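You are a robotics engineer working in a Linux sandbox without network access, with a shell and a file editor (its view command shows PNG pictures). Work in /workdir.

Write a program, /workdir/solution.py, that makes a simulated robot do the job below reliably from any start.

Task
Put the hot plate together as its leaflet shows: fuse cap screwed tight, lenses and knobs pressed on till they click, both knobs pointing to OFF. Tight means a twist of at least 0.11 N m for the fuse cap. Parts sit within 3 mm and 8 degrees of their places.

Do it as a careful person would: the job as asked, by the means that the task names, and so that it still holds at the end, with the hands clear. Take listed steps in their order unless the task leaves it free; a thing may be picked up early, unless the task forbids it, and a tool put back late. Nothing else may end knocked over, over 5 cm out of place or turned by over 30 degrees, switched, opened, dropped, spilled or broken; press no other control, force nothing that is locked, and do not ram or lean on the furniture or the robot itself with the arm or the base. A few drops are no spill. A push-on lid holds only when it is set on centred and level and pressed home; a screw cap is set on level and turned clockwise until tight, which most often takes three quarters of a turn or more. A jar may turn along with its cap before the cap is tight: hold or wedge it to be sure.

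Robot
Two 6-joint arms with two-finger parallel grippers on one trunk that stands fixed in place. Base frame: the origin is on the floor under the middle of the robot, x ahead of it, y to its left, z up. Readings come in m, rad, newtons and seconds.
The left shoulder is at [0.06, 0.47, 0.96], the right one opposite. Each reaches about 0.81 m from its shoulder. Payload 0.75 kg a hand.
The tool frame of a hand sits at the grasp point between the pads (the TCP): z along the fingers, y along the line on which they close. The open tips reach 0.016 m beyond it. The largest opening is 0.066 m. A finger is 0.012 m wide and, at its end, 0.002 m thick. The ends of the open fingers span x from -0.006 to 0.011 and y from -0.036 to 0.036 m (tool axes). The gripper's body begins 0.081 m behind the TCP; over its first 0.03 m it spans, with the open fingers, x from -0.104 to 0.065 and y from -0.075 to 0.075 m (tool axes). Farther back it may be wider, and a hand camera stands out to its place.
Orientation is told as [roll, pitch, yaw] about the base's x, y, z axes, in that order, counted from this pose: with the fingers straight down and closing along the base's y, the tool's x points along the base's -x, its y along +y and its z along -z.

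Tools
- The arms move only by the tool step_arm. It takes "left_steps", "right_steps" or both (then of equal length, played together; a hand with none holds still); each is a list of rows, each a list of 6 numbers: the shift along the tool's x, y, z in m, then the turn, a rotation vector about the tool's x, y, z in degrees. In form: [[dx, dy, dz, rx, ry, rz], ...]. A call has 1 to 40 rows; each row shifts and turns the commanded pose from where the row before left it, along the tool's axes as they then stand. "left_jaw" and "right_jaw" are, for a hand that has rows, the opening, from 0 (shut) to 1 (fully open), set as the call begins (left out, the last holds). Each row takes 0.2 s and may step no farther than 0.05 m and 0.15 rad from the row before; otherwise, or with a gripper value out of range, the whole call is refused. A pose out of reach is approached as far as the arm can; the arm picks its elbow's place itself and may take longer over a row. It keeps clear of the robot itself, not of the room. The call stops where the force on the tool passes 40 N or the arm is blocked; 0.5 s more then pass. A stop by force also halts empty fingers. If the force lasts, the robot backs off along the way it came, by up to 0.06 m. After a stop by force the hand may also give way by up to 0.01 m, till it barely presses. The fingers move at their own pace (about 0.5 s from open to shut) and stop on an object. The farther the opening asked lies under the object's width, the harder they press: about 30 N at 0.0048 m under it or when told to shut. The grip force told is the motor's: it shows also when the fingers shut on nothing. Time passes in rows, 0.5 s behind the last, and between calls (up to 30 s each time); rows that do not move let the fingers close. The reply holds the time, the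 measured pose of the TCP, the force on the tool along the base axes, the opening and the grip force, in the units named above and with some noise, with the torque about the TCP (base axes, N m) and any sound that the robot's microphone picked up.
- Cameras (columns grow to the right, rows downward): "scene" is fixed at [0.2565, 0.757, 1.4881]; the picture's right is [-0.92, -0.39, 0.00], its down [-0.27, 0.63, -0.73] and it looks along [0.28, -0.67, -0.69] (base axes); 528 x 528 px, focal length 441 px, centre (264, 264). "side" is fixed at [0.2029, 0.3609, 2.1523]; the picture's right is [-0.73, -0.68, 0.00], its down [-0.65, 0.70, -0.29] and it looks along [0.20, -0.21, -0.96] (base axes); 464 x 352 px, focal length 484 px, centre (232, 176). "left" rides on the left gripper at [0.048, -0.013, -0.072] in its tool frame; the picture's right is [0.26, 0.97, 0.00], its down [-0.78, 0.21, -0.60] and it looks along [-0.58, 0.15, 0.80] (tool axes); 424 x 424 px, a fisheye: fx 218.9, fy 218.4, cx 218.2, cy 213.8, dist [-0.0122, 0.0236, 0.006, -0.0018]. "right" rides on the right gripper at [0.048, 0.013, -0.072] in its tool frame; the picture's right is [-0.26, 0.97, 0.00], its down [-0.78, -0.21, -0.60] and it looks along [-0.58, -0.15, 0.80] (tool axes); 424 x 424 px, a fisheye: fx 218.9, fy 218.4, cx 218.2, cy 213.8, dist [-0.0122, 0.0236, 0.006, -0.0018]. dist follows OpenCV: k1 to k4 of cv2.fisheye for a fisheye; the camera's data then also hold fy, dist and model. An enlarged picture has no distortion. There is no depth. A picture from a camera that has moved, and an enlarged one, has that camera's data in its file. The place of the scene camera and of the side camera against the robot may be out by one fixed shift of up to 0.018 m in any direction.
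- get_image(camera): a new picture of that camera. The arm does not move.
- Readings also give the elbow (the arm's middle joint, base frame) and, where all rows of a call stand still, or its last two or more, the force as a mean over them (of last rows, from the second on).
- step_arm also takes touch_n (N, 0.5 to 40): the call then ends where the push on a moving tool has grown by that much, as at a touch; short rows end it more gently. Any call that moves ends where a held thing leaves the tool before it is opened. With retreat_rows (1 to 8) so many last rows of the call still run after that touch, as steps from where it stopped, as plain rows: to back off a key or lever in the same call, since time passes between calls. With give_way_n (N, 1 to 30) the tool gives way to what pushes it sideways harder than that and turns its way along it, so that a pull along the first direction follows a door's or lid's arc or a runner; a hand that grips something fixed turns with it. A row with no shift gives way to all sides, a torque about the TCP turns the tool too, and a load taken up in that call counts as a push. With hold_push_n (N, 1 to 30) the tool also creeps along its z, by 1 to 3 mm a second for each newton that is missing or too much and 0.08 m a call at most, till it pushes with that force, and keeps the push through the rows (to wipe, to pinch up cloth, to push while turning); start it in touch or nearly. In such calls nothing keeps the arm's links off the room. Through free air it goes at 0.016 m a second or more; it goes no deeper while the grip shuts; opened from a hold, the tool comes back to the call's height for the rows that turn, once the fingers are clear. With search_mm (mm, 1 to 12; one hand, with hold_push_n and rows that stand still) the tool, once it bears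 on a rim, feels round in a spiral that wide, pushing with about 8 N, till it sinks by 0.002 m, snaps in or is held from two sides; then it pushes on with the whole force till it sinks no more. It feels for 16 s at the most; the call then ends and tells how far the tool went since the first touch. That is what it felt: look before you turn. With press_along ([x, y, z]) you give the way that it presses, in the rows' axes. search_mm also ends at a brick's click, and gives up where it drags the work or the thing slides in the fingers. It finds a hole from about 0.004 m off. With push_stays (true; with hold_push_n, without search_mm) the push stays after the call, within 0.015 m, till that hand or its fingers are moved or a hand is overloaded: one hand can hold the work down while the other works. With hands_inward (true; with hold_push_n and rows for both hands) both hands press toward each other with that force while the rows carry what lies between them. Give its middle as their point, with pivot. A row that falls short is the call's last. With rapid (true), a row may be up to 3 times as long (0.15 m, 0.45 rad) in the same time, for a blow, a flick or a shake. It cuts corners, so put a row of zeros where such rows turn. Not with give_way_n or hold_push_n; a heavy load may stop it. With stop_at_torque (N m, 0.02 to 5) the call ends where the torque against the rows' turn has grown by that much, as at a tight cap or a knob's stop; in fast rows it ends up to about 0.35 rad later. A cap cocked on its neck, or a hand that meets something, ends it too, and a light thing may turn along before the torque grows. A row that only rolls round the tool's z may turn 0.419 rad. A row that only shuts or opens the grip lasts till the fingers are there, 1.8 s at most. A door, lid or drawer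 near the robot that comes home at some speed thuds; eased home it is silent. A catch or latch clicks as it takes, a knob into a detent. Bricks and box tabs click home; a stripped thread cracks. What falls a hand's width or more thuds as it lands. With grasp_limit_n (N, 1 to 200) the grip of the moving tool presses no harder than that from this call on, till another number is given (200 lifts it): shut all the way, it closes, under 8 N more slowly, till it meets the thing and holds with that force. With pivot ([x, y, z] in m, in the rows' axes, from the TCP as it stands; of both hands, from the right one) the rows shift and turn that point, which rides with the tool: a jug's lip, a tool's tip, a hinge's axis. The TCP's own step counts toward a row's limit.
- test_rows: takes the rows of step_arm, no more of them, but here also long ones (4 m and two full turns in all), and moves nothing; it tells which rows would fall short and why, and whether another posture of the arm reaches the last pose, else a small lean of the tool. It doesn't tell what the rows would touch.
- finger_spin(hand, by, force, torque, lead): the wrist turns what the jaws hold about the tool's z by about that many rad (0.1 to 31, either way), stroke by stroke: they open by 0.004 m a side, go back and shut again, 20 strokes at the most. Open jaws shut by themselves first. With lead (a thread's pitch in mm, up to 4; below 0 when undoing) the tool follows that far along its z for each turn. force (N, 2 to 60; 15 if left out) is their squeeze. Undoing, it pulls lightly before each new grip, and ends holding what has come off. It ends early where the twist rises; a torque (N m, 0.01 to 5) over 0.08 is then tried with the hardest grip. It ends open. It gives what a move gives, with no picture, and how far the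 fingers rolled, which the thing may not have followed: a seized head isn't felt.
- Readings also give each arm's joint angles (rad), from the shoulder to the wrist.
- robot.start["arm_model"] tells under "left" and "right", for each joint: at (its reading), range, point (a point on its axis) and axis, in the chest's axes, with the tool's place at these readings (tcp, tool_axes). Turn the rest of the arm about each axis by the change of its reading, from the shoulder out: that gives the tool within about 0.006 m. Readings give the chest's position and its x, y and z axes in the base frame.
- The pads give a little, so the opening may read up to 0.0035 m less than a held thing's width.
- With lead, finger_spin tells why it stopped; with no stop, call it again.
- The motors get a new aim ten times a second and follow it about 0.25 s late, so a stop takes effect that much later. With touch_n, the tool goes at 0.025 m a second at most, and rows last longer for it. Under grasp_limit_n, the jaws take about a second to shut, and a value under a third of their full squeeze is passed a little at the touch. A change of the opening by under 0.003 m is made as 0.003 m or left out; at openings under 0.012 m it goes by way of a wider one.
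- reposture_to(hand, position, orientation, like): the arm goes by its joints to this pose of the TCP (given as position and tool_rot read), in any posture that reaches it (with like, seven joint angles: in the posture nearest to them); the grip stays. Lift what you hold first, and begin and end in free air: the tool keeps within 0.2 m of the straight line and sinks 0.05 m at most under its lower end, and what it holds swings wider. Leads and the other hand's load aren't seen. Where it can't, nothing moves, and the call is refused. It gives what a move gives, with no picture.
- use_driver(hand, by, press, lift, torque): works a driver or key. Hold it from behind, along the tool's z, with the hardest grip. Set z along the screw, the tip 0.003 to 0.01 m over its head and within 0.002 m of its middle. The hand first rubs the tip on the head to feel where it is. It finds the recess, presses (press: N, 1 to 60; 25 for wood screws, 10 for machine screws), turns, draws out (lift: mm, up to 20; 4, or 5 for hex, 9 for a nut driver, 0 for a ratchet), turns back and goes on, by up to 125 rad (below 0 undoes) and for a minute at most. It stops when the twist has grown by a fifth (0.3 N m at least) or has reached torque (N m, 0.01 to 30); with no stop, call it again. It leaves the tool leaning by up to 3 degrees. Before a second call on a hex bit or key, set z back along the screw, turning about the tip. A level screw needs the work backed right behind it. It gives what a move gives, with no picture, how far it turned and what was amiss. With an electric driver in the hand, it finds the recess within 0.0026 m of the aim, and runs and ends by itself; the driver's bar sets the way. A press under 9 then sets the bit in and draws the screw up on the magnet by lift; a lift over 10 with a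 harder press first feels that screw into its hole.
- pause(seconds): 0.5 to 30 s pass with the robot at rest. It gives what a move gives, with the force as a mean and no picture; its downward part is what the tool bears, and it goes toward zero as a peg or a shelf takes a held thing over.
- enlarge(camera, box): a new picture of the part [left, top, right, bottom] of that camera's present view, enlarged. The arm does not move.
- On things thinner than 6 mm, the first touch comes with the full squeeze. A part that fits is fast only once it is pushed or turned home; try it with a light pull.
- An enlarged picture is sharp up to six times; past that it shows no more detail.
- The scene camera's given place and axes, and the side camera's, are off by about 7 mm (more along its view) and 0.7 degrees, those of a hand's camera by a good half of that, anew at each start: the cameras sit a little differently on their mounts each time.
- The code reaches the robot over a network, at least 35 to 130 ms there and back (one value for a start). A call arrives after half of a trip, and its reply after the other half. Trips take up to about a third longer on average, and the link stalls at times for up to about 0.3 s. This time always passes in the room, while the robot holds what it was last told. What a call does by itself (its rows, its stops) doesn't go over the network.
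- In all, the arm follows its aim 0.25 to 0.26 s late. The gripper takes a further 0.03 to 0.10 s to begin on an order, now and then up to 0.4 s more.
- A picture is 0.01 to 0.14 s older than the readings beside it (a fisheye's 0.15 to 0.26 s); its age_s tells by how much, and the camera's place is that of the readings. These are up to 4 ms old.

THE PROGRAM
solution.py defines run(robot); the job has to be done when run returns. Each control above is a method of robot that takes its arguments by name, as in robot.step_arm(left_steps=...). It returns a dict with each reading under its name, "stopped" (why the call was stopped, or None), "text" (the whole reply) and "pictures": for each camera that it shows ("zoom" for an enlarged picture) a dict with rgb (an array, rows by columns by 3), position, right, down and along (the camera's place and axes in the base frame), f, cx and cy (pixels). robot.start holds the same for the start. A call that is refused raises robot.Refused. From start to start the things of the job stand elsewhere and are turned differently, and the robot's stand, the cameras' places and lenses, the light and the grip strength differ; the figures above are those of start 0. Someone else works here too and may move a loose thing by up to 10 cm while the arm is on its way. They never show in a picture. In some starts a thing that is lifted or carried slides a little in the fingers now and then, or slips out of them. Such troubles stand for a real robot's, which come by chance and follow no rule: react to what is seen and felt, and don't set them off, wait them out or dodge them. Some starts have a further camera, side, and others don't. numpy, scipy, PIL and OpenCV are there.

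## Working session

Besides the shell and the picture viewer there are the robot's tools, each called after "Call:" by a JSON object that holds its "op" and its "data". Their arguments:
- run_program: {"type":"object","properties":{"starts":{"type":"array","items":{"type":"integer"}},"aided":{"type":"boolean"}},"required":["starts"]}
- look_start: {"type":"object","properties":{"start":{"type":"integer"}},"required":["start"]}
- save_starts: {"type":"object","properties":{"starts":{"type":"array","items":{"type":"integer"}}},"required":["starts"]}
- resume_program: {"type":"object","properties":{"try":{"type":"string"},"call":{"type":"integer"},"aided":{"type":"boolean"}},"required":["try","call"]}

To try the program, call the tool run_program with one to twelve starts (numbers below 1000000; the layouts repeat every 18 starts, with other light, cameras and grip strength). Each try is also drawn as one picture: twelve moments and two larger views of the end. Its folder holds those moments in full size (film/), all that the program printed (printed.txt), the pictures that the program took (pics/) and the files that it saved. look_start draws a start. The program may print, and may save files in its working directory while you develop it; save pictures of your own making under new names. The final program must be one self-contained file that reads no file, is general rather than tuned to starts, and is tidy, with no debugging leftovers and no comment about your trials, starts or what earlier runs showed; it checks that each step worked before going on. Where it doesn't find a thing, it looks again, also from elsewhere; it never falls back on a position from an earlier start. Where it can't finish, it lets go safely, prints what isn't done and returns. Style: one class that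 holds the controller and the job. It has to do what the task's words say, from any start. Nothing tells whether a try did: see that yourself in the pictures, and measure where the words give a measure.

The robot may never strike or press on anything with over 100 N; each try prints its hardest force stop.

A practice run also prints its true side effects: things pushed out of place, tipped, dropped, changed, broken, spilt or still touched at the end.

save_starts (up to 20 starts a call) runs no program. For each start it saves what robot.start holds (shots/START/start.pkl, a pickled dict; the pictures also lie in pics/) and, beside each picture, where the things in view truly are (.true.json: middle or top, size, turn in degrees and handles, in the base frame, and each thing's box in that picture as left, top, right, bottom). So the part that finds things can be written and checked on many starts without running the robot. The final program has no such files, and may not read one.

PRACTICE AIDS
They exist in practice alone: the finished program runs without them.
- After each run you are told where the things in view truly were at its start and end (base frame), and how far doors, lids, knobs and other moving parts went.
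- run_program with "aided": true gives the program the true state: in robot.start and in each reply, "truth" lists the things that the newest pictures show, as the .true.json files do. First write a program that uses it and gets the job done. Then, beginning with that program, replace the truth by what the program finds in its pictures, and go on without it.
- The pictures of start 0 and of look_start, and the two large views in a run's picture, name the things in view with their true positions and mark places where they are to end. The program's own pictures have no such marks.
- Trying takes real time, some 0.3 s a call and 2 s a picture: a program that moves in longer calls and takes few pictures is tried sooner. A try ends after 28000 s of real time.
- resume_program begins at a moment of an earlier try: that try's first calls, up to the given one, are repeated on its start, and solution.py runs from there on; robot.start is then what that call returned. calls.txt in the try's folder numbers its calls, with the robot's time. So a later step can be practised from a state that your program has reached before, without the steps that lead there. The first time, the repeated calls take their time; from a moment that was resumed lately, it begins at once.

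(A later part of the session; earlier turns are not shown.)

```bash
cd /workdir && cat src/15_shapes.py src/20_vision.py
```

```text
def make_shape(kind, profile, rims, grips, tilts, **more):
    """A part's model, in mm about its own z: its half section and the circles that show as edges.

    Each of grips is (offset along the closing line, height, depth between the fingers).
    """
    profile = np.array(profile, float)
    solid = np.zeros((int(profile[:, 0].max() * 10) + 12, int(profile[:, 1].max() * 10) + 12), np.uint8)
    cv2.fillPoly(solid, [np.round(profile[:, ::-1] * 10).astype(np.int32) + [4, 0]], 1)
    headings = np.arange(0, 360, 10) * DEG
    grasps = [[[pose(height * MM * Z) @ leaning((0, 0, 0), heading, tilt * DEG)
                @ pose(np.array([0, offset, depth]) * MM - TIP) for heading in headings]
               for tilt in tilts] for offset, height, depth in grips]
    radius, height = profile.max(0) * MM
    hull = np.vstack([ring(r, z, 16)[0] for r, z in cv2.convexHull(profile.astype(np.float32))[:, 0] * MM])
    return Record(**{**dict(kind=kind, profile=profile * MM, rims=np.array(rims) * MM, radius=radius, height=height,
                            solid=cv2.erode(solid, np.ones((5, 5), np.uint8)), grasps=np.array(grasps), hull=hull,
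                            middle=height / 2 * Z, keyed=False, size=None), **more})


def bowl_shape(size):
    r = WELLS[size][2] / MM + 12
    return make_shape('bowl', [(12, 0), (r - 25, 0), (r - 13.5, 22), (r, 22), (r, 31), (r - 1, 32), (r - 3, 32),
                               (r - 4, 24), (r - 15.4, 24), (r - 25.9, 2), (12, 2)],
                      [(r, 31), (r - 15.4, 24), (r - 25.9, 2), (12, 2)],
                      [(r - 1.8, 30.5, 2.5), (1.8 - r, 30.5, 2.5)], range(-30, 46, 5), width=3.6 * MM, size=size)


def element_shape(size):
    r = WELLS[size][2] / MM + 12
    hull = np.vstack([ring(r - 8, 18, 16)[0], ring(r - 8, 34, 16)[0],
                      [(r + x, y, z) for x in (7.5, 27.5) for y in (-17, 17) for z in (10, 34)]]) * MM
    turns, pitch = {'large': (3, 10 * MM), 'small': (2, 9 * MM)}[size]
    return make_shape('element', [(0, 18), (r, 18), (r, 34), (0, 34)], [], [(0, 32, 2.5)], range(-30, 46, 5),
                      width=23 * MM, size=size, keyed=True, hull=hull, turns=turns, pitch=pitch,
                      middle=np.array([15, 0, 28]) * MM)


def make_shapes():
    any_tilt = range(-180, 180, 5)
    lens = make_shape('lens', [(0, 11), (4.5, 11), (4.5, .8), (5.35, 0), (8, 0), (8, 13.5), (6, 14.65), (3, 15.65), (0, 16)],
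                      [(8, 13.5), (8, 0), (5.35, 0), (4.5, .8)], [(0, 8.5, 3)], any_tilt, width=16 * MM)
    fuse = make_shape('fuse', [(0, 0), (4.1, 0), (5, 1), (5, 8), (4.7, 8), (4.7, 40), (5, 40), (5, 47), (4.1, 48), (0, 48)],
                      [(5, 1), (5, 47)], [(0, 42, 1.5)], any_tilt, width=10 * MM)
    cap = make_shape('cap', [(0, 20), (9.5, 20), (9.5, 0), (13.45, 0), (13.45, 24), (12.5, 25), (0, 25)],
                     [(13.45, 0), (13.45, 24), (10, 0)], [(0, 15, 6)], any_tilt, width=27 * MM)
    knob = make_shape('knob', [(0, 0), (17.5, 0), (17.5, 4), (13.1, 4), (13.1, 19.5), (11.7, 22), (0, 22)],
                      [(17.5, 0), (17.5, 4), (13.1, 19.5), (11.7, 22)], [(0, 13, 4)], any_tilt,
                      width=26 * MM, keyed=True)
    return {**{size + ' bowl': bowl_shape(size) for size in WELLS},
            **{size + ' element': element_shape(size) for size in WELLS},
            'fuse': fuse, 'fuse cap': cap, 'red lens': lens, 'green lens': lens, 'knob': knob}


def turned_edges(shape, eye):
    """The edges of a round part that are seen from eye."""
    pieces = []
    for r, z in shape.rims:
        points, out = ring(r, z, int(np.clip(r / MM * 4, 20, 64)))
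        pieces.append((points, np.cross(out, Z), out))
    for (r0, z0), (r1, z1) in zip(shape.profile, shape.profile[1:]):
        cosine = (r0 + (r1 - r0) * (eye[2] - z0) / max(z1 - z0, 1e-9)) / np.hypot(eye[0], eye[1])
        if z1 - z0 > 3 * MM and abs(cosine) < 1 and shape.kind != 'bowl':
            t = np.linspace(.1, .9, int((z1 - z0) / (1.5 * MM)))[:, None]
            for angle in np.arctan2(eye[1], eye[0]) + np.array([-1, 1]) * np.arccos(cosine):
                out = np.array([np.cos(angle), np.sin(angle), 0])
                low, high = r0 * out + z0 * Z, r1 * out + z1 * Z
                pieces.append((low + t * (high - low), unit(high - low) + 0 * t, out + 0 * t))
    points, along, out = (np.vstack(column) for column in zip(*pieces))
    steps = np.geomspace(.4 * MM, 2 * shape.radius + shape.height, 48)
    probes = (points[:, None] + unit(eye - points)[:, None] * steps[:, None]) / (.1 * MM)
    r = np.clip(np.hypot(probes[..., 0], probes[..., 1]).astype(int), 0, shape.solid.shape[0] - 1)
    z = np.clip(np.round(probes[..., 2]).astype(int) + 4, 0, shape.solid.shape[1] - 1)
    seen = ~shape.solid[r, z].any(1)
    return points[seen], along[seen], out[seen]


def element_edges(shape, eye):
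    """The edges of a heating element's coil, hub, plug and spokes that are seen from eye."""
    angle = np.linspace(.1, shape.turns * 2 * np.pi - .5, 30 * shape.turns)
    out = np.c_[np.cos(angle), np.sin(angle), 0 * angle]
    coil, along = out * (34.1 * MM + shape.pitch * angle[:, None] / (2 * np.pi)) + 30.7 * MM * Z, np.cross(Z, out)
    side = unit(np.cross(along, eye - coil))
    side *= np.sign(np.sum(side * out, 1))[:, None]
    apart = np.sum(side * out, 1) * shape.pitch > 7.4 * MM
    pieces = []
    for sign, free in ((1, angle > angle[-1] - 2 * np.pi), (-1, angle < 2 * np.pi)):
        pieces.append([column[apart | free] for column in (coil + sign * 3.45 * MM * side, along, side)])
    for points, out in (ring(11.5 * MM, 34 * MM),
                        rectangle((shape.radius + 17.6 * MM, 0), (10 * MM, 16.9 * MM), 3 * MM, 33.8 * MM)):
        pieces.append((points, np.cross(out, Z), out))
    for spoke in -ring(1, 0, 3)[1]:
        across = np.cross(Z, spoke) * np.sign(np.cross(Z, spoke) @ eye)
        r = np.r_[np.array([17, 20, 23, 26]) * MM, shape.radius - np.array([7.5, 9]) * MM][:, None]
        for offset in (26 * MM * Z - MM * across, 18 * MM * Z + MM * across):
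            pieces.append((r * spoke + offset, spoke + 0 * r, across + 0 * r))
    return [np.vstack(column) for column in zip(*pieces)]


def part_edges(shape, T, view):
    edges = element_edges if shape.kind == 'element' else turned_edges
    return carry_edges(T, edges(shape, carry(inverse(T), view.T[:3, 3])))


def tool_points(opening):
    """Points on the fingers and on the underside of the gripper's body, in the tool's frame."""
    fingers = []
    for z in np.array([16, 9, 2, -6, -15, -28, -40, -55, -70]) * MM:
        low, high, thick = (np.interp(-z, -FINGER[:, 0], column) for column in FINGER.T[1:])
        fingers += [(x, side * (opening / 2 + y), z) for x in (low, (low + high) / 2, high)
                    for y in (0, thick) for side in (-1, 1)]
    body = [(x, y, z) for x in np.linspace(-104, 65, 8) for y in np.linspace(-75, 75, 7) for z in (-81,)]
    body += [(x, y, -111) for x in (-104, 65) for y in np.linspace(-75, 75, 7)]
    body += [(x, y, -66) for x in (35, 62) for y in (-30, 0, 30)]
    return np.array(fingers), np.array(body) * MM


def cells(points):
    """Rows and columns of the height map under points of the plate's frame."""
    index = np.round((points[..., :2] - MAP_CORNER) / MAP_CELL).astype(int)
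    return np.clip(index[..., 0], 0, MAP_SIZE[0] - 1), np.clip(index[..., 1], 0, MAP_SIZE[1] - 1)


def paint(levels, points):
    """Raises the height map under the hull of the points to their top."""
    rows, columns = cells(points)
    mask = cv2.fillConvexPoly(np.zeros(MAP_SIZE, np.uint8), cv2.convexHull(np.c_[columns, rows].astype(np.int32)), 1)
    levels[mask > 0] = np.maximum(levels[mask > 0], points[:, 2].max())


def fixed_levels():
    """The height map of the table, the parts board and the bare hot plate."""
    levels = np.full(MAP_SIZE, TABLE, np.float32)
    levels[:cells(TABLE_FRONT * X)[0]] = -.15
    corners = np.array([(-1, -1), (-1, 1), (1, 1), (1, -1)])
    paint(levels, np.c_[BOARD_MIDDLE + corners * BOARD_HALF, [BOARD] * 4])
    paint(levels, np.c_[corners * PLATE_HALF, [0] * 4])
    pegs = [(4 * MM, 10 * MM, (ROW, y)) for _, y in LAMPS] + [(3 * MM, 12 * MM, (ROW, y)) for y in SHAFTS]
    pegs += [(9 * MM, 8 * MM, (ROW, FUSE_HOLDER)), (11 * MM, BOARD + 14 * MM, FUSE_RING)]
    pegs += [(WELLS[size][2] - 7 * MM, BOARD + 21 * MM, at) for size, at in STANDS.items()]
    for radius, top, centre in pegs:
        paint(levels, ring(radius, top, centre=centre)[0])
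    return levels

def make_view(picture):
    """A picture with its lens data and the camera's pose as read."""
    axes = Rotation.from_matrix(np.array([picture['right'], picture['down'], picture['along']]).T)
    return Record(rgb=cv2.GaussianBlur(picture['rgb'].astype(np.float32), (0, 0), .6),
                  T=pose(picture['position'], axes.as_matrix()), dist=picture.get('dist'),
                  f=np.array([picture['f'], picture.get('fy', picture['f'])]),
                  c=np.array([picture['cx'], picture['cy']]) - .5, hidden=None)


def to_pixels(view, q):
    """Pixels of points that are given in the camera's own frame."""
    if view.dist is None:
        return q[..., :2] / np.maximum(q[..., 2:], 1e-4) * view.f + view.c
    r = np.hypot(q[..., 0], q[..., 1]) + 1e-12
    t = np.minimum(np.arctan2(r, q[..., 2]), 1.5)
    return q[..., :2] * (t * np.polyval([*view.dist[::-1], 1], t * t) / r)[..., None] * view.f + view.c


def project(view, points):
    return to_pixels(view, carry(inverse(view.T), points))


def rays(view, pixels):
    m = (np.asarray(pixels, float) - view.c) / view.f
    d = np.linalg.norm(m, axis=-1, keepdims=True) + 1e-12
    t = np.arctan(d)
    if view.dist is not None:
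        t = d
        for _ in range(8):
            t = d / np.polyval([*view.dist[::-1], 1], t * t)
    return np.concatenate([m / d * np.sin(t), np.cos(t)], -1) @ view.T[:3, :3].T


def on_level(view, pixels, z):
    r = rays(view, pixels)
    return view.T[:3, 3] + r * (z - view.T[2, 3]) / np.minimum(r[..., 2:], -1e-3)


def sample(image, pixels, border=np.nan):
    p = np.clip(pixels, -1e4, 1e4).astype(np.float32)
    if p.ndim == 2:
        return sample(image, p[:, None], border)[:, 0]
    return cv2.remap(image, p[..., 0], p[..., 1], cv2.INTER_LINEAR, borderValue=(border,) * 3)


def paleness(rgb):
    return .5 * np.minimum(rgb[..., 0], rgb[..., 1]) + .5 * rgb[..., 2]


def normals(view, points, along, toward):
    """Pixels of edge points and the edges' normals in the picture, on the side of toward."""
    at = project(view, points)
    t = unit(project(view, points + 1e-4 * along) - at)
    n = np.c_[-t[:, 1], t[:, 0]]
    side = np.sum(n * (project(view, points + 1e-4 * toward) - at), 1)
    return at, n * np.where(side < 0, -1, 1)[:, None]


def seek_edges(view, image, at, n, reach, least, signed=True):
    """Offsets along n from each pixel to a clear edge within reach, or nan.

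    With signed, the image has to rise along n; else any change of colour counts.
    """
    reach = np.broadcast_to(reach, len(at))[:, None]
    s = np.arange(-np.ceil(reach.max()) - 1.5, np.ceil(reach.max()) + 1.6, .5)
    where = at[:, None] + s[:, None] * n[:, None]
    profile = sample(image, where)
    if view.hidden is not None:
        profile[sample(view.hidden, where, 1.) > 0] = np.nan
    rise = profile[:, 2:] - profile[:, :-2]
    if not signed:
        rise = np.linalg.norm(rise, axis=-1)
    before, here, after, s = rise[:, :-2], rise[:, 1:-1], rise[:, 2:], s[2:-2]
    peak = (here >= before) & (here >= after) & (here > least) & (abs(s) <= reach)
    merit = np.where(peak, np.minimum(here, 4 * least + .1 * here) * np.exp(-.7 * (s / reach) ** 2), 0)
    pick = np.arange(len(at)), merit.argmax(1)
    a, b, c = before[pick], here[pick], after[pick]
    return np.where(merit[pick] > 0, s[pick[1]] + .25 * (a - c) / (a - 2 * b + c - 1e-6), np.nan)


def slopes(view, points, n, origin):
    """How far each edge moves along n in the picture for a nudge of its body about origin."""
    at = project(view, points)
    g = np.stack([np.sum((project(view, points + 1e-5 * e) - at) * n, 1) for e in (X, Y, Z)], 1) / 1e-5
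    return np.c_[g, np.cross(points - origin, g)]


def best_shift(view, image, at, n, reach, signed):
    """The shift in the picture, within reach, that lays an outline best on edges."""
    blur = max(1., reach / 20)
    image = cv2.GaussianBlur(image, (0, 0), blur).reshape(*image.shape[:2], -1)
    down, right = np.gradient(image * 5 * blur * np.where(view.hidden > 0, np.nan, 1)[..., None], axis=(0, 1))
    steps = np.arange(-int(reach / blur), int(reach / blur) + 1) * blur
    shifts = np.stack(np.meshgrid(steps, steps), -1).reshape(-1, 2)
    where = at[:, None] + shifts
    right, down = (sample(g.astype(np.float32), where).reshape(*where.shape[:2], -1) for g in (right, down))
    nx, ny = n.T[:, :, None, None]
    across, along = nx * right + ny * down, np.linalg.norm(nx * down - ny * right, axis=-1)
    rise = (across[..., 0] if signed else np.linalg.norm(across, axis=-1)) - along
    merit = np.nan_to_num(np.maximum(rise, 0) / (abs(rise) + 25), nan=.15).mean(0)
    return shifts[np.argmax(merit * (1 - .25 * np.sum(shifts ** 2, 1) / reach ** 2))]


def fit_outline(view, image, outline, start, prior, signed=True, coarse=False, least=4, finest=2.):
    """Fits a body's pose to the edges in a picture.

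    outline(T) gives edge points, the edges' directions and their bright or outer sides.
    The pose is held to start by the covariance prior.
    """
    step, spread, stiffness = np.zeros(6), prior, np.linalg.inv(prior)
    for count in range(12):
        T = nudge(start, step)
        points, along, toward = outline(T)
        at, n = normals(view, points, along, toward)
        slope = slopes(view, points, n, T[:3, 3])
        seen = sample(view.hidden, at, 1.) == 0
        doubt = 2.5 * np.sqrt(np.einsum('ij,jk,ik->i', slope, spread, slope))
        reach = np.clip(doubt, finest, 14 * view.f[0] / 220)
        found = np.full(len(at), np.nan)
        if coarse and count == 0:
            found = n @ best_shift(view, image, at, n, np.clip(np.percentile(doubt, 75), 4, 150), signed)
        elif seen.any():
            found[seen] = seek_edges(view, image, at[seen], n[seen], reach[seen], least, signed) + .18 * signed
        use = np.isfinite(found)
        J, miss, scale = slope[use], found[use], np.maximum(reach[use] / 5, .175 * finest)
        change = np.zeros(6)
        for _ in range(5):
            weight = 1 / (scale ** 2 + (miss - J @ change) ** 2) / 6
            information = J.T @ (J * weight[:, None])
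            change = np.linalg.solve(information + stiffness, J.T @ (weight * miss) - stiffness @ step)
        step = step + change
        spread = (.1 if coarse and count == 0 else .4) * spread + np.linalg.inv(information + stiffness)
        if count and reach.max(initial=0, where=seen) <= finest and abs(J @ change).max(initial=0) < .15:
            break
    return Record(T=nudge(start, step), agree=int(np.sum(abs(miss - J @ change) < .35 * finest)),
                  seen=int(seen.sum()), information=information, step=step,
                  measured=step + np.linalg.lstsq(information, stiffness @ step, rcond=1e-10)[0])


def finger_edges(hand, opening):
    """Edge points of the fingertips as the hand's camera sees them, in the tool's frame."""
    edges = []
    for side in (-1, 1):
        far = (side > 0) == (hand == 'left')
        for start, end, out in FINGER_EDGES[:2 + far]:
            for t in np.linspace(.1, .9, 14):
                point = start + t * (end - start) + opening / 2 * Y
                edges.append(np.array([point, unit(end - start), unit(out)]) * [1, side, 1])
    return np.swapaxes(edges, 0, 1)


def plate_edges(covered=()):
    """Edge points of the hot plate's top, with directions toward the cream paint."""
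    points, out = rectangle((0, 0), PLATE_HALF, 6 * MM)
    pieces = [(points, -out)] + [ring(12 * MM, 0, 28, (ROW, y)) for _, y in LAMPS]
    for size, (x, y, r) in WELLS.items():
        if size + ' bowl' not in covered:
            pieces.append(ring(r, 0, 56, (x, y)))
        if size + ' element' not in covered:
            pieces.append(rectangle((x + r + 30.3 * MM, y), (11 * MM, 20 * MM), 5 * MM))
    points, toward = (np.vstack(column) for column in zip(*pieces))
    return points, np.cross(toward, Z), toward


def plate_guesses(view, places):
    """The poses of the hot plate that suit a picture best, at the given heights."""
    cell, half = 5 * MM, 52
    x, y = np.meshgrid(np.arange(.1, 1.1, cell), np.arange(-.65, .65, cell), indexing='ij')
    points, _, toward = plate_edges()
    guesses = []
    for z in places:
        pixels = project(view, np.stack([x, y, 0 * x + z], -1))
        flat = sample(np.where(view.hidden > 0, np.nan, paleness(view.rgb)).astype(np.float32), pixels)
        grad = cv2.GaussianBlur(np.nan_to_num(np.stack(np.gradient(flat), -1)), (0, 0), 1.3)
        grad /= np.linalg.norm(grad, axis=-1, keepdims=True) + 4
        for yaw in np.arange(-30, 31, 5) * DEG:
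            R = pose(turn=yaw * Z)
            stamp = np.zeros((2 * half + 1, 2 * half + 1, 2), np.float32)
            i, j = np.round(carry(R, points)[:, :2] / cell).astype(int).T + half
            stamp[i, j] = carry(R, toward)[:, :2]
            _, score, _, (j, i) = cv2.minMaxLoc(cv2.matchTemplate(grad, stamp, cv2.TM_CCORR))
            guesses.append((score, [x[i + half, 0], y[0, j + half], z, yaw]))
    return [np.array(g) for _, g in sorted(guesses, key=lambda g: -g[0])[:8]]



def cover(mask, view, points):
    """Marks the pixels that the hull of the points hides."""
    pixels = np.clip(project(view, points), -3000, 3000)
    cv2.fillConvexPoly(mask, cv2.convexHull(np.round(pixels).astype(np.int32)), 1)
    return mask


def spread_of(T, shifts, turns):
    """A pose's covariance from its spreads along and about the axes of T, in mm and degrees."""
    R = np.kron(np.eye(2), T[:3, :3])
    return R @ np.diag(np.r_[np.ones(3) * shifts * MM, np.ones(3) * turns * DEG] ** 2) @ R.T


def pointer_angle(view, T):
    """The angle about a knob's axis from its x to its white line, or None."""
    angle = np.arange(360) * DEG
    r = np.arange(5, 10.6, .5)[:, None, None] * MM
    pixels = project(view, carry(T, r * np.c_[np.cos(angle), np.sin(angle), 0 * angle] + 22 * MM * Z))
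    light = sample(np.where(view.hidden > 0, np.nan, view.rgb.mean(2)).astype(np.float32), pixels)
    ridge = np.nan_to_num(light - np.maximum(np.roll(light, 18, 1), np.roll(light, -18, 1))).mean(0)
    near = ridge.argmax() + np.arange(-14, 15)
    weight = np.maximum(ridge[near % 360] - ridge.max() / 2, 0)
    return wrap(weight @ near / weight.sum() * DEG) if ridge.max() > 15 else None
```

```bash
cd /workdir && cat src/30_robot.py src/40_plan.py
```

```text
class Setback(Exception):
    """A step did not work out as planned."""


class Job:
    """The controller of both arms and the assembly job."""

    def __init__(self, robot):
        self.robot, self.reading, self.located = robot, robot.start, False
        self.arms = {hand: self.make_arm(hand, 4 + 21 * k) for k, hand in enumerate(HANDS)}
        # Filter state: the plate's x, y, z, yaw; for each arm its joint offsets (6), its sag (3),
        # its camera's seat (6) and what these leave unexplained at the present pose (6).
        self.local_spread = np.r_[[.7 * MM] * 3, [.12 * DEG] * 3]
        spread = np.r_[np.array([1, 1.2, 1.2, 2.5, 2.5, 2.5, .5, .5, .5]) * DEG,
                       [3.5 * MM] * 3, [.4 * DEG] * 3, self.local_spread]
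        self.state = np.zeros(46)
        self.cov = np.diag(np.r_[.02, .02, .02, 4 * DEG, spread, spread] ** 2)
        self.shapes, self.levels = make_shapes(), fixed_levels()
        self.mounted, self.parts, self.sounds = [], [], []

    # ---------------------------------------------------------------- where things truly are

    def make_arm(self, hand, first):
        start = self.robot.start
        model = start['arm_model'][hand]
        shoulder, elbow, wrist = np.array(model['point'])[[1, 3, 5]]
        upper = elbow - shoulder
        q = np.array(model['at'])[JOINTS]
        arm = Record(shoulder=shoulder + np.round(start['chest position'], 3),
                     sense=np.sign(model['axis'][0][2]), limits=np.array(model['range'])[JOINTS],
                     links=[np.linalg.norm(v) for v in (upper, wrist - elbow, model['tcp'] - wrist)],
                     crank=np.arctan2(upper @ np.cross(model['axis'][1], Z), upper[2]) - q[1],
                     q=q, aim=q.copy(), slack=PLAY / 2, held=None, parked=False,
                     offsets=slice(first, first + 6), sag=slice(first + 6, first + 9),
                     seat=slice(first + 9, first + 15), local=slice(first + 15, first + 21))
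        arm.camera = inverse(arm_forward(arm, q)) @ make_view(start['pictures'][hand]).T
        return arm

    def plate(self, state=None):
        state = self.state if state is None else state
        return pose(state[:3], state[3] * Z)

    def joint_errors(self, arm, q, state):
        lean = np.sin([q[1] + arm.crank, q[1] + q[2], q[1] + q[2] + q[4]])
        errors = state[arm.offsets].copy()
        errors[[1, 2, 4]] += state[arm.sag] * np.cumsum(lean[::-1])[::-1] / [3, 2, 1]
        return errors

    def tool(self, hand, state=None):
        """The tool's true pose."""
        arm, state = self.arms[hand], self.state if state is None else state
        return nudge(arm_forward(arm, arm.q + self.joint_errors(arm, arm.q, state)), state[arm.local])

    def camera(self, hand, state=None):
        arm, state = self.arms[hand], self.state if state is None else state
        return self.tool(hand, state) @ nudge(arm.camera, state[arm.seat])

    def joints_for(self, hand, T):
        """The joint readings at which the tool truly is at T."""
        arm = self.arms[hand]
        q = arm_inverse(arm, nudge(T, -self.state[arm.local]))
        return q - self.joint_errors(arm, q, self.state)

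    def place_of(self, part):
        for hand, arm in self.arms.items():
            if arm.held is part:
                return self.tool(hand) @ part.in_hand
        return self.plate() @ part.T

    def opening(self, hand):
        return self.reading[hand + '_grip_width']

    # ---------------------------------------------------------------- moving

    def read_joints(self, hand, reply):
        """The joint readings, refined by the finer reading of the tool's pose."""
        arm, q = self.arms[hand], np.array(reply[hand + '_joint angles'])[JOINTS]
        turn = Rotation.from_euler('xyz', reply[hand + '_tool_rot']).as_matrix() * [-1, 1, -1]
        weight = np.array([5., 5, 5, 1, 1, 1])
        J = weight[:, None] * sensitivity(lambda q: arm_forward(arm, q), q)
        miss = weight * gap(pose(reply[hand + '_position'], turn), arm_forward(arm, q))
        return q + np.linalg.solve(J.T @ J + np.eye(6), J.T @ miss)

    def take_reading(self, reply):
        self.reading = reply
        self.sounds += [line for line in reply['text'].lower().splitlines() if 'click' in line or 'heard' in line]
        for hand, arm in self.arms.items():
            q = self.read_joints(hand, reply)
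            travel = gap(arm_forward(arm, q), arm_forward(arm, arm.q))
            keep = np.exp(-np.linalg.norm(travel * [1, 1, 1, .15, .15, .15]) / .2)
            self.state[arm.local] *= keep
            self.cov[arm.local] *= keep
            self.cov[:, arm.local] *= keep
            self.cov[arm.local, arm.local] += np.diag(self.local_spread ** 2 * (1 - keep ** 2))
            moved = q - arm.q
            arm.slack = np.where(moved > .0015, 0, np.where(moved < -.0015, PLAY, arm.slack))
            arm.q = q

    def play(self, hand, aims, opening=None, rest=0, **options):
        """Sends the arm through joint aims. Tells whether it got through them all."""
        arm, rows = self.arms[hand], []
        for start, end in zip([arm.aim, *aims], aims):
            step = gap(arm_forward(arm, end), arm_forward(arm, start))
            cuts = int(max(np.linalg.norm(step[:3]) / .047, np.linalg.norm(step[3:]) / .14)) + 1
            poses = [arm_forward(arm, q) for q in np.linspace(start, end, cuts + 1)]
            rows += [(gap(inverse(a) @ b, np.eye(4)) / [1, 1, 1, DEG, DEG, DEG]).tolist()
                     for a, b in zip(poses, poses[1:])]
            arm.aim, arm.slack = np.array(end), np.clip(arm.slack - (end - start), 0, PLAY)
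        rows += [[0.] * 6] * rest
        if opening is not None:
            options[hand + '_jaw'] = float(np.clip(opening / FULL_OPENING, 0, 1))
        for first in range(0, len(rows), 40):
            reply = self.robot.step_arm(**{hand + '_steps': rows[first:first + 40]}, **options)
            self.take_reading(reply)
            if reply['stopped'] or any('out of reach' in key for key in reply):
                arm.aim = arm.q.copy()
                return False
        return True

    def follow(self, hand, path, least=0., **options):
        """Leads the joints along a path of readings, taking up their dead bands at each turn."""
        arm = self.arms[hand]
        aims, aim, slack = [], arm.aim, arm.slack
        for ahead in np.diff([arm.q, *path], axis=0):
            moving = abs(ahead) > least + 1e-4
            taken = moving * np.where(ahead > 0, slack, slack - PLAY)
            aim, slack = aim + moving * ahead + taken, slack - taken
            aims.append(aim)
        return self.play(hand, aims, **options)

    def straight(self, hand, start, end, stride=.03):
        """The path on which the tool goes straight from start to end."""
        step = gap(end, start)
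        cuts = int(max(np.linalg.norm(step[:3]) / stride, np.linalg.norm(step[3:]) / .1)) + 1
        return [self.joints_for(hand, nudge(start, step * (k + 1) / cuts)) for k in range(cuts)]

    def go(self, hand, T, stride=.03, **options):
        return self.follow(hand, self.straight(hand, self.tool(hand), T, stride), **options)

    def lifted(self, hand, T, level):
        """T, raised till the gripper and what it holds are above level."""
        held = self.arms[hand].held
        points = [*tool_points(FULL_OPENING)] + ([carry(held.in_hand, held.shape.hull)] if held else [])
        return raised(T, max(0., level - carry(T, np.vstack(points))[:, 2].min()))

    def travel(self, hand, T, **options):
        """Goes up, swings over everything and comes down to T; the other hand makes way."""
        arm = self.arms[hand]
        for other in HANDS:
            if other != hand and not self.arms[other].parked:
                self.park(other)
        arm.parked = False
        level = self.state[2] + self.ground()[0].max() + 18 * MM if self.located else .9
        here = self.tool(hand)
        start, end = self.lifted(hand, here, level), self.lifted(hand, T, level)
        first, last = self.joints_for(hand, start), self.joints_for(hand, end)
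        path = self.straight(hand, here, start)
        cuts = int(np.max(abs(last - first) / [.055, .07, .1, .12, .12, .12])) + 1
        for t in np.arange(1, cuts + 1) / cuts:
            q = first + t * (last - first)
            over = arm_forward(arm, q + self.joint_errors(arm, q, self.state))
            over[2, 3] = start[2, 3] + t * (end[2, 3] - start[2, 3])
            q[:5] = np.r_[self.joints_for(hand, self.lifted(hand, over, level))[:3], q[3:5]]
            q[2] = max(q[2], min(first[2], last[2], .6))
            path.append(q)
        path[-1:] = [last] + self.straight(hand, end, T)
        if not self.follow(hand, path, **options):
            raise Setback('the arm was stopped on its way')
        arm.aim = arm.q + PLAY / 2 - arm.slack

    def park(self, hand):
        self.arms[hand].parked = True
        others = {other: arm.parked for other, arm in self.arms.items()}
        for arm in self.arms.values():
            arm.parked = True
        self.travel(hand, leaning([.33, .47 * HANDS[hand], 1.02], 0, 0))
        for other, parked in others.items():
            self.arms[other].parked = parked

    def settle(self, hand, T, tolerance=1 * MM, point=TIP, tries=8, height=1.):
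        """Creeps up on T till a point of the tool is within tolerance of its place."""
        for _ in range(tries):
            miss = carry(T, point) - carry(self.tool(hand), point)
            askew = np.linalg.norm(gap(T, self.tool(hand))[3:])
            if np.linalg.norm(miss * [1, 1, height]) < tolerance and askew < 1.2 * DEG:
                return True
            self.go(hand, T, least=np.array([.6, 1.2, 1.5, 3, 1.5, 5]) * 1e-3)
        return False

    def set_opening(self, hand, opening, **options):
        self.play(hand, [], opening, rest=1, **options)

    # ---------------------------------------------------------------- looking

    def hidden_pixels(self, hand, view):
        """The pixels that the hand's own fingers may hide."""
        mask = np.zeros(view.rgb.shape[:2], np.uint8)
        tool = self.tool(hand)
        for side in (-1, 1):
            for near, far in zip(FINGER, FINGER[1:]):
                cuts = np.linspace(near, far, 4)
                for pair in zip(cuts, cuts[1:]):
                    cover(mask, view, carry(tool, [[x, side * (self.opening(hand) / 2 + y), z]
                                                   for z, low, high, thick in pair
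                                                   for x in (low, high) for y in (0, thick)]))
        doubt = np.sqrt(np.diag(self.cov)[self.arms[hand].seat][:3].max())
        size = 2 * int(min(view.f[0] * (doubt + .3 * MM) / .09, 40) + 1) + 1
        mask = cv2.dilate(mask, cv2.getStructuringElement(cv2.MORPH_ELLIPSE, (size, size)))
        if view.dist is not None:
            rows, columns = np.indices(mask.shape)
            mask[np.hypot(columns - view.c[0], rows - view.c[1]) > 1.1 * view.f[0]] = 1
        return mask.astype(np.float32)

    def picture(self, hand, about=None, radius=.03):
        """A picture from a hand's camera; with about, enlarged to a ball round that point."""
        if about is None:
            view = make_view(self.robot.get_image(camera=hand)['pictures'][hand])
        else:
            wide = make_view(self.robot.start['pictures'][hand])
            wide.T, size = self.camera(hand), wide.rgb.shape[0]
            half = np.clip(wide.f[0] * radius / np.linalg.norm(about - wide.T[:3, 3]), size / 12, size / 3)
            middle = np.clip(project(wide, about), half, size - half)
            box = np.round(np.r_[middle - half, middle + half]).astype(int).tolist()
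            view = make_view(self.robot.enlarge(camera=hand, box=box)['pictures']['zoom'])
        view.hand, view.T = hand, self.camera(hand)
        view.hidden = self.hidden_pixels(hand, view)
        return view

    def absorb(self, jacobian, step, information):
        """Kalman update by a measured nudge of a pose."""
        spread = jacobian @ self.cov @ jacobian.T
        gain = self.cov @ jacobian.T @ np.linalg.solve(information @ spread + np.eye(6), information)
        self.state = self.state + gain @ step
        self.cov = self.cov - gain @ jacobian @ self.cov
        self.cov = (self.cov + self.cov.T) / 2

    def match(self, view, body, edges, **options):
        """Fits a body's edges to a picture, beginning at the pose body(state) that the filter expects."""
        def relative(state):
            return inverse(self.camera(view.hand, state)) @ body(state) @ inverse(expected)

        expected = inverse(self.camera(view.hand)) @ body(self.state)
        jacobian, edges = sensitivity(relative, self.state), carry_edges(expected, edges)
        prior = jacobian @ self.cov @ jacobian.T + np.diag(np.r_[[.3 * MM] * 3, [.05 * DEG] * 3] ** 2)
        fit = fit_outline(Record(**{**vars(view), 'T': np.eye(4)}), paleness(view.rgb),
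                          lambda T: carry_edges(T, edges), np.eye(4), prior, **options)
        fit.good, fit.update = fit.agree >= max(20, .4 * fit.seen), (jacobian, fit.measured, fit.information)
        return fit

    def match_plate(self, view):
        hidden = view.hidden.copy()
        for part in self.parts:
            if part.done or part is self.arms[view.hand].held:
                cover(hidden, view, carry(self.place_of(part), part.shape.hull))
        return self.match(Record(**{**vars(view), 'hidden': hidden}), self.plate, plate_edges(self.mounted))

    def match_fingers(self, hand):
        """Tells the filter where the camera sees its own fingertips."""
        view = self.picture(hand, carry(self.tool(hand), [4 * MM, 0, 8 * MM]), 24 * MM)
        view.hidden = 0 * view.hidden
        fit = self.match(view, lambda state: self.tool(hand, state), finger_edges(hand, self.opening(hand)),
                         coarse=True, least=15, finest=3.)
        if fit.agree >= .7 * fit.seen > 35:
            self.absorb(*fit.update)
            return True
        return False

    def look(self, hand, about=None, radius=.03):
        """A picture whose pose, and with it the filter, is set right by the hot plate in it."""
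        view = self.picture(hand, about, radius)
        match = self.match_plate(view)
        if match.good:
            self.absorb(*match.update)
        view.T, view.anchored = self.camera(hand), match.good
        return view

    def find_plate(self, view):
        """Searches a whole picture for the hot plate."""
        before, tried = self.state.copy(), []
        for guess in plate_guesses(view, np.arange(.72, .91, .03)):
            self.state[:4] = guess
            tried.append((self.match_plate(view), guess))
        match, guess = max(tried, key=lambda t: t[0].agree)
        if match.agree < max(80, .55 * match.seen):
            self.state = before
            return False
        self.state[:4], self.located = guess, True
        self.absorb(*match.update)
        return True

    # ---------------------------------------------------------------- planning

    def ground(self, without=None):
        """Height maps of what the fingers and what the gripper's body have to stay above."""
        levels = self.levels.copy()
        for part in self.parts:
            if part is not without and part.T is not None and all(part is not arm.held for arm in self.arms.values()):
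                paint(levels, carry(part.T, part.shape.hull))
        near, far = cells(np.array([BOARD_MIDDLE - BOARD_HALF, BOARD_MIDDLE + BOARD_HALF]) + [[0, -.02], [.02, .02]])
        cluttered = np.maximum(levels, 0)
        cluttered[:near[1], far[0]:far[1]] = levels[:near[1], far[0]:far[1]]
        cluttered[:near[0]] = levels[:near[0]]
        return cv2.dilate(levels, np.ones((3, 3))), cv2.dilate(cluttered, np.ones((9, 9)))

    def awkwardness(self, hand, poses, opening, ground):
        """A cost for each tool pose in the plate's frame; infinite where the hand cannot be."""
        arm, costs = self.arms[hand], np.full(len(poses), np.inf)
        which = np.flatnonzero(poses[:, 2, 2] < -.45)
        if not len(which):
            return costs
        T = self.plate() @ poses[which]
        q, above = (arm_inverse(arm, raised(T, h)) - self.state[arm.offsets] for h in (0, 55 * MM))
        bend = np.minimum(q[:, 2], above[:, 2] + .1) - arm.crank
        fits = (bend > .45) & (q[:, 2] < 2.6) & (abs(q[:, 3]) < 1.7) & (np.minimum(q, above)[:, 4] > .22)
        fits &= np.all((q > arm.limits[:, 0] + .1) & (q < arm.limits[:, 1] - .1), 1)
        which, q, bend = which[fits], q[fits], bend[fits]
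        T, tight = poses[which], 0.
        for points, levels, least, easy in zip(tool_points(opening), ground, (.8 * MM, 4 * MM), (2 * MM, 15 * MM)):
            points = points @ np.swapaxes(T[:, :3, :3], 1, 2) + T[:, None, :3, 3]
            room = np.min(points[..., 2] - levels[cells(points)], 1, initial=1.)
            tight = tight + np.where(room < least, np.inf, np.maximum(1 - room / easy, 0))
        costs[which] = (tight + 3 * np.arccos(np.clip(-T[:, 2, 2], -1, 1)) ** 2 + 8 * np.maximum(.85 - bend, 0) ** 2
                        + .3 * q[:, 3] ** 2 + .1 * q[:, 5] ** 2 + 2 * np.maximum(.6 - q[:, 4], 0) ** 2)
        return costs

    def grasp_costs(self, shape, T, ground, spare):
        """Costs by hand, grip, tilt and heading of holding a part at T, the fingers spare off it."""
        poses = (T @ shape.grasps).reshape(-1, 4, 4)
        opening = shape.width + 2 * spare
        costs = np.array([self.awkwardness(hand, poses, opening, ground) for hand in HANDS])
        if not np.isfinite(costs).any():
            return costs.reshape(2, *shape.grasps.shape[:3])
        wider = np.array([self.awkwardness(hand, poses, opening + 8 * MM, ground) for hand in HANDS])
        return (costs + np.isinf(wider)).reshape(2, *shape.grasps.shape[:3])

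    def resting_places(self, part, ground):
        """Poses in which a part can be set down to be taken anew."""
        shape, yaws = part.shape, np.arange(0, 360, 30) * DEG
        if shape.kind == 'element':
            return [pose([*STANDS[shape.size], BOARD], yaw * Z) for yaw in yaws]
        if shape.kind == 'bowl':
            return []
        window = np.ones((int(2 * (shape.radius + shape.height / 2 + 4 * MM) / MAP_CELL),) * 2)
        uneven = cv2.dilate(ground[0], window) - cv2.erode(ground[0], window)
        spots = [np.array([x, y, 0.]) for x in (-.18, -.14, -.1, -.05) for y in np.arange(-.38, .39, .02)]
        spots = [spot + ground[0][cells(spot)] * Z for spot in spots
                 if uneven[cells(spot)] == 0 and abs(ground[0][cells(spot)] - BOARD) < MM]
        chosen = []
        for spot in sorted(spots, key=lambda spot: np.linalg.norm(spot - part.T[:3, 3])):
            if all(np.linalg.norm(spot - other) > .075 for other in chosen):
                chosen.append(spot)
        places = [pose(spot, yaw * Z) for spot in chosen for yaw in yaws[:12 if shape.keyed else 1]]
        if part.T[2, 2] < .5:
            lying = pose(shape.radius * Z, np.pi / 2 * Y) @ pose(-shape.middle)
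            places += [pose(spot, yaw * Z) @ lying for spot in chosen for yaw in yaws]
        return places

    def next_hop(self, part, seat):
        """The first move on the easiest way to bring a part to its seat, or None."""
        shape, ground = part.shape, self.ground(part)

        def merged(costs):
            return (costs if shape.keyed else costs.min(-1, keepdims=True)).ravel()

        source = self.grasp_costs(shape, part.T, ground, 3 * MM)
        target = self.grasp_costs(shape, seat, ground, 3 * MM)
        ways = [(merged(source) + 2 * merged(target), seat, target)]
        if ways[0][0].min() > 7:
            places = self.resting_places(part, ground)
            stops = [self.grasp_costs(shape, T, ground, 3 * MM) for T in places]
            table = np.array([merged(costs) for costs in stops]).reshape(len(stops), ways[0][0].size)
            onward = np.min(table + 2 * merged(target), 1) + 4
            by_two = np.min(table + np.min(table + onward[:, None], 0, initial=np.inf), 1) + 4
            ways += [(merged(source) + row + rest, T, costs)
                     for row, rest, T, costs in zip(table, np.minimum(onward, by_two), places, stops)]
        costs, goal, there = min(ways, key=lambda way: way[0].min())
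        if np.isinf(costs.min()):
            return None
        hand, grip, tilt, heading = np.unravel_index(costs.argmin(), (*source.shape[:3], costs.size // source[..., 0].size))
        taking, putting = (heading if shape.keyed else c[hand, grip, tilt].argmin() for c in (source, there))
        return Record(part=part, hand=list(HANDS)[hand], cost=costs.min(), final=goal is seat,
                      grasp=shape.grasps[grip, tilt, taking],
                      goal=goal @ shape.grasps[grip, tilt, putting] @ inverse(shape.grasps[grip, tilt, taking]))
```

```bash
cd /workdir && cat dev.py show.py logs.py t3.py
```

```text
# ---- dev hooks
import pickle, time
np.set_printoptions(precision=3, suppress=True, linewidth=200)
LOG = []
def _wrap():
    om = Job.match_plate
    def match_plate(self, view):
        m = om(self, view); view.match = (m.agree, m.seen, np.round(m.step[:3] / MM, 1).tolist(), np.round(m.step[3:] / DEG, 2).tolist()); return m
    Job.match_plate = match_plate
    omv = globals()['make_view']
    def mv(p):
        v = omv(p); v.raw = p; return v
    globals()['make_view'] = mv
    op = Job.picture
    def picture(self, hand, *a, **k):
        v = op(self, hand, *a, **k)
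        e = dict(view=v, hand=hand, opening=self.opening(hand), tag=getattr(self, 'tag', ''), clock=self.reading['clock'],
                 q={h: a.q.copy() for h, a in self.arms.items()}, state=self.state.copy(), cov=self.cov.astype(np.float32), mounted=list(self.mounted), truth=self.reading.get('truth'))
        v.index = len(LOG); LOG.append(e)
        return v
    Job.picture = picture
    ol = Job.look
    def look(self, hand, *a, **k):
        v = ol(self, hand, *a, **k); LOG[-1].update(after=self.state.copy(), tools={h: self.tool(h) for h in HANDS}, plate=self.plate())
        if getattr(self, 'verbose', 0): print('look', v.index, hand, v.anchored, v.match)
        return v
    Job.look = look
_wrap()
def save_log(job):
    out = []
    for e in LOG:
        e = dict(e); v = e.pop('view'); e['raw'] = dict(v.raw); e['raw']['rgb'] = cv2.imencode('.png', v.raw['rgb'])[1]; e['T'] = v.T; e['match'] = getattr(v, 'match', None)
        e['hidden'] = np.packbits(v.hidden > 0); out.append(e)
    pickle.dump(dict(log=out, calls=CALLS, start=dict(job.robot.start), state=job.state, cov=job.cov), open('log.pkl', 'wb'))
import builtins, traceback
_out = open('out.txt', 'w')
def print(*a, **k):
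    builtins.print(*a, file=_out, flush=True, **k)
def run(robot):
    j = Job(robot)
    try: body(j)
    except Exception:
        print(traceback.format_exc()); builtins.print('CRASH', traceback.format_exc()[-300:])
    finally: save_log(j)
TRUTH = {}
def _truth():
    ot = Job.take_reading
    def take_reading(self, reply):
        ot(self, reply); note_truth(reply)
    Job.take_reading = take_reading
_truth()
def note_truth(reply):
    t = reply.get('truth')
    if t:
        t = t['things'] if isinstance(t, dict) else t
        for n in {x['name'] for x in t}:
            new = [x for x in t if x['name'] == n]
            if len(new) >= len(TRUTH.get(n, [])): TRUTH[n] = new
def truth(j, name, k=0, fresh=False):
    """(foot position in the filter's frame, yaw, tilt)"""
    if fresh: note_truth(j.robot.get_image(camera='scene'))
    if not TRUTH: note_truth(j.robot.start)
    P = TRUTH['hot plate'][0]; x = sorted(TRUTH[name], key=lambda x: -x['centre'][1])[k]
    o = np.array([P['centre'][0], P['centre'][1], .812])
    return carry(j.plate(), np.array([x['centre'][0], x['centre'][1], x['foot_top_z'][0]]) - o), (x['yaw'] + 90) * DEG + j.state[3], x['tilt'], x
SIDE = dict(left=1, right=-1)
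def park(j, h): j.go(h, leaning([.33, .47 * SIDE[h], 1.02], 0, 0))
def bearing(j, h, p): d = np.asarray(p) - j.arms[h].shoulder; return np.arctan2(d[1], d[0])
def survey(j, hands=HANDS, full=True):
    note_truth(j.robot.start)
    for h in HANDS[::-1]:
        if h != hands[0]: park(j, h)
    for h in hands:
        s = SIDE[h]
        j.go(h, leaning([.40, .14 * s, 1.05], -25 * DEG * s, 15 * DEG), rest=1); j.tag = 'first'
        if h == hands[0]: print('plate', j.find_plate(j.picture(h)), j.state[:4])
        else: j.look(h)
        j.tag = 'survey'; P = j.plate()
        for x, y, z, hd, tl in ((-.2, .1, .13, 5, 15), (-.2, .3, .16, 0, 15), (-.06, .3, .16, -20, 25), (-.1, .16, .12, -80, 20)):
            j.go(h, P @ leaning([x, y * s, z], hd * DEG * s, tl * DEG), rest=1); j.look(h)
        j.go(h, P @ leaning([-.09, .05 * s, .045], -45 * s * DEG, 25 * DEG), rest=1, opening=.033); j.look(h); j.tag = 'tips'
        a = j.arms[h]; b = j.state[a.seat].copy(); print(h, 'fingers', j.match_fingers(h), b * 1e3, j.state[a.seat] * 1e3)
        j.go(h, raised(j.tool(h), .1), opening=.066)
        if h != hands[-1]: park(j, h)
    j.tag = ''
CALLS = []
def _calls():
    ot = Job.take_reading
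    def take_reading(self, reply):
        ot(self, reply)
        CALLS.append(dict(tag=getattr(self, 'tag', ''), reply={k: v for k, v in reply.items() if k not in ('pictures', 'truth')}, **{h: (a.aim.copy(), a.q.copy()) for h, a in self.arms.items()}))
    Job.take_reading = take_reading
_calls()
# show.py run cols size filter...   (filter: substring of tag, or index ranges a-b)
from logs import *
d=load(sys.argv[1]); cols,size=int(sys.argv[2]),int(sys.argv[3]); F=sys.argv[4:]
def want(k,e):
    for f in F:
        if f=='zooms' and 'dist' not in e['raw']: return True
        if f[0].isdigit():
            a=f.split('-')
            if int(a[0])<=k<=int(a[-1]): return True
        elif f in e['tag']: return True
ims=[]
for k,e in enumerate(d['log']):
    if want(k,e):
        im=view_of(e).raw['rgb'].copy()
        for pts,col in e.get('marks',[]):
            for u in pts:
                if np.all(abs(u)<2000): cv2.circle(im,tuple(np.round(u*16).astype(int)),14,col,-1,cv2.LINE_AA,shift=4)
        ims.append(label(cv2.resize(im,(size,size),interpolation=cv2.INTER_AREA if size<424 else cv2.INTER_CUBIC),f"{k} {e['hand'][0]} {e['tag']}"))
tile(ims,cols)
import pickle, glob, sys
from lib import *
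from PIL import Image
np.set_printoptions(precision=3, suppress=True, linewidth=200)
def load(run):
    if not run.startswith('runs/'): run=sorted(glob.glob(f'runs/{run}*'))[-1]
    return pickle.load(open(run+'/log.pkl','rb'))
def view_of(e):
    raw=dict(e['raw']); raw['rgb']=cv2.imdecode(raw['rgb'],1); v=make_view(raw); v.raw=raw; v.read=v.T; v.T=e['T']; v.hand=e['hand']
    n=raw['rgb'].shape[0]; v.hidden=np.unpackbits(e['hidden'])[:n*n].reshape(n,n).astype(np.float32); return v
def tile(ims,cols,out='tmp/a.png',size=None):
    if size: ims=[cv2.resize(i,(size,int(size*i.shape[0]/i.shape[1])),interpolation=cv2.INTER_AREA if size<i.shape[1] else cv2.INTER_CUBIC) for i in ims]
    h=max(i.shape[0] for i in ims); w=max(i.shape[1] for i in ims); M=np.zeros((h*((len(ims)+cols-1)//cols),w*cols,3),np.uint8)
    for k,i in enumerate(ims): M[k//cols*h:k//cols*h+i.shape[0],k%cols*w:k%cols*w+i.shape[1]]=np.clip(i,0,255)
    Image.fromarray(M).save(out)
def label(im,t):
    im=np.ascontiguousarray(np.clip(im,0,255).astype(np.uint8)); cv2.putText(im,str(t),(3,14),0,.45,(0,0,0),3); cv2.putText(im,str(t),(3,14),0,.45,(255,255,0),1); return im
def fake_job(d,e=None):
    j=Job(Record(start=d['start']))
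    if e is None: j.state,j.cov=d['state'].copy(),d['cov'].copy()
    else:
        j.state,j.cov=e['state'].copy(),e['cov'].astype(float); j.mounted=list(e['mounted']); j.reading=dict(j.reading); j.reading[e['hand']+'_grip_width']=e['opening']
        for h in HANDS: j.arms[h].q=e['q'][h]
    return j
from logs import *
import json,time
NAMES={'large chrome bowl':'large bowl','small chrome bowl':'small bowl','large heating element':'large element','small heating element':'small element','cartridge fuse':'fuse','fuse cap':'fuse cap','red lamp lens':'red lens','green lamp lens':'green lens','control knob':'knob'}
def layout(i):
    t={}
    for f in glob.glob(f'shots/{i}/pics/*.true.json'):
        for x in json.load(open(f))['things']: t[(x['name'],tuple(x['centre']))]=x
    j=Job(Record(start=pickle.load(open(f'shots/{i}/start.pkl','rb')))); P=[x for x in t.values() if x['name']=='hot plate'][0]['centre']; j.state[:3]=P[0]-.0012,P[1],.812; j.located=True
    for x in t.values():
        if x['name'] in NAMES:
            n=NAMES[x['name']]; s=j.shapes[n]; R=pose(turn=(x['yaw']+90)*DEG*Z)@pose(turn=(x['tilt'] if x['tilt']>60 else 0)*DEG*X)
            c=(s.hull.max(0)+s.hull.min(0))/2 if s.kind!='element' else np.array([.0167,0,.018])
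            j.parts.append(Record(name=n,shape=s,T=pose(np.array(x['centre'])-j.state[:3])@R@pose(-c),done=False))
    return j
SEATS=[(s+' bowl',pose([x,y,-.022])) for s,(x,y,r) in WELLS.items()]+[(s+' element',pose([x,y,-.016])) for s,(x,y,r) in WELLS.items()]+[('fuse',pose([ROW,FUSE_HOLDER,-.028])),('fuse cap',pose([ROW,FUSE_HOLDER,.001]))]+[(n,pose([ROW,y,0])) for n,y in LAMPS]+[('knob',pose([ROW,y,0])) for y in SHAFTS]
if __name__=='__main__':
  for i in map(int,sys.argv[1:]):
    j=layout(i); t0=time.time(); out=[]
    for n,seat in SEATS:
        C=[p for p in j.parts if p.name==n and not p.done]
        if not C: out.append(n+' ?'); continue
        p=min(C,key=lambda p:(p.T[1,3]*-np.sign(seat[1,3]))); s=n+':'
        for k in range(4):
            h=j.next_hop(p,seat)
            if h is None: s+=' NONE'; break
            a,b=p.T@h.grasp,h.goal@h.grasp; q=j.joints_for(h.hand,j.plate()@b)
            s+=f" {h.hand[0]}{np.arccos(-a[2,2]-0)/DEG:.0f}>{np.arccos(min(1,-b[2,2]))/DEG:.0f}(c{h.cost:.1f} b{q[2]-.197:.2f})"; p.T=h.goal
            if h.final: break
        p.T=seat; p.done=True; out.append(s)
    print(i,round(time.time()-t0),'s',' | '.join(out))
```

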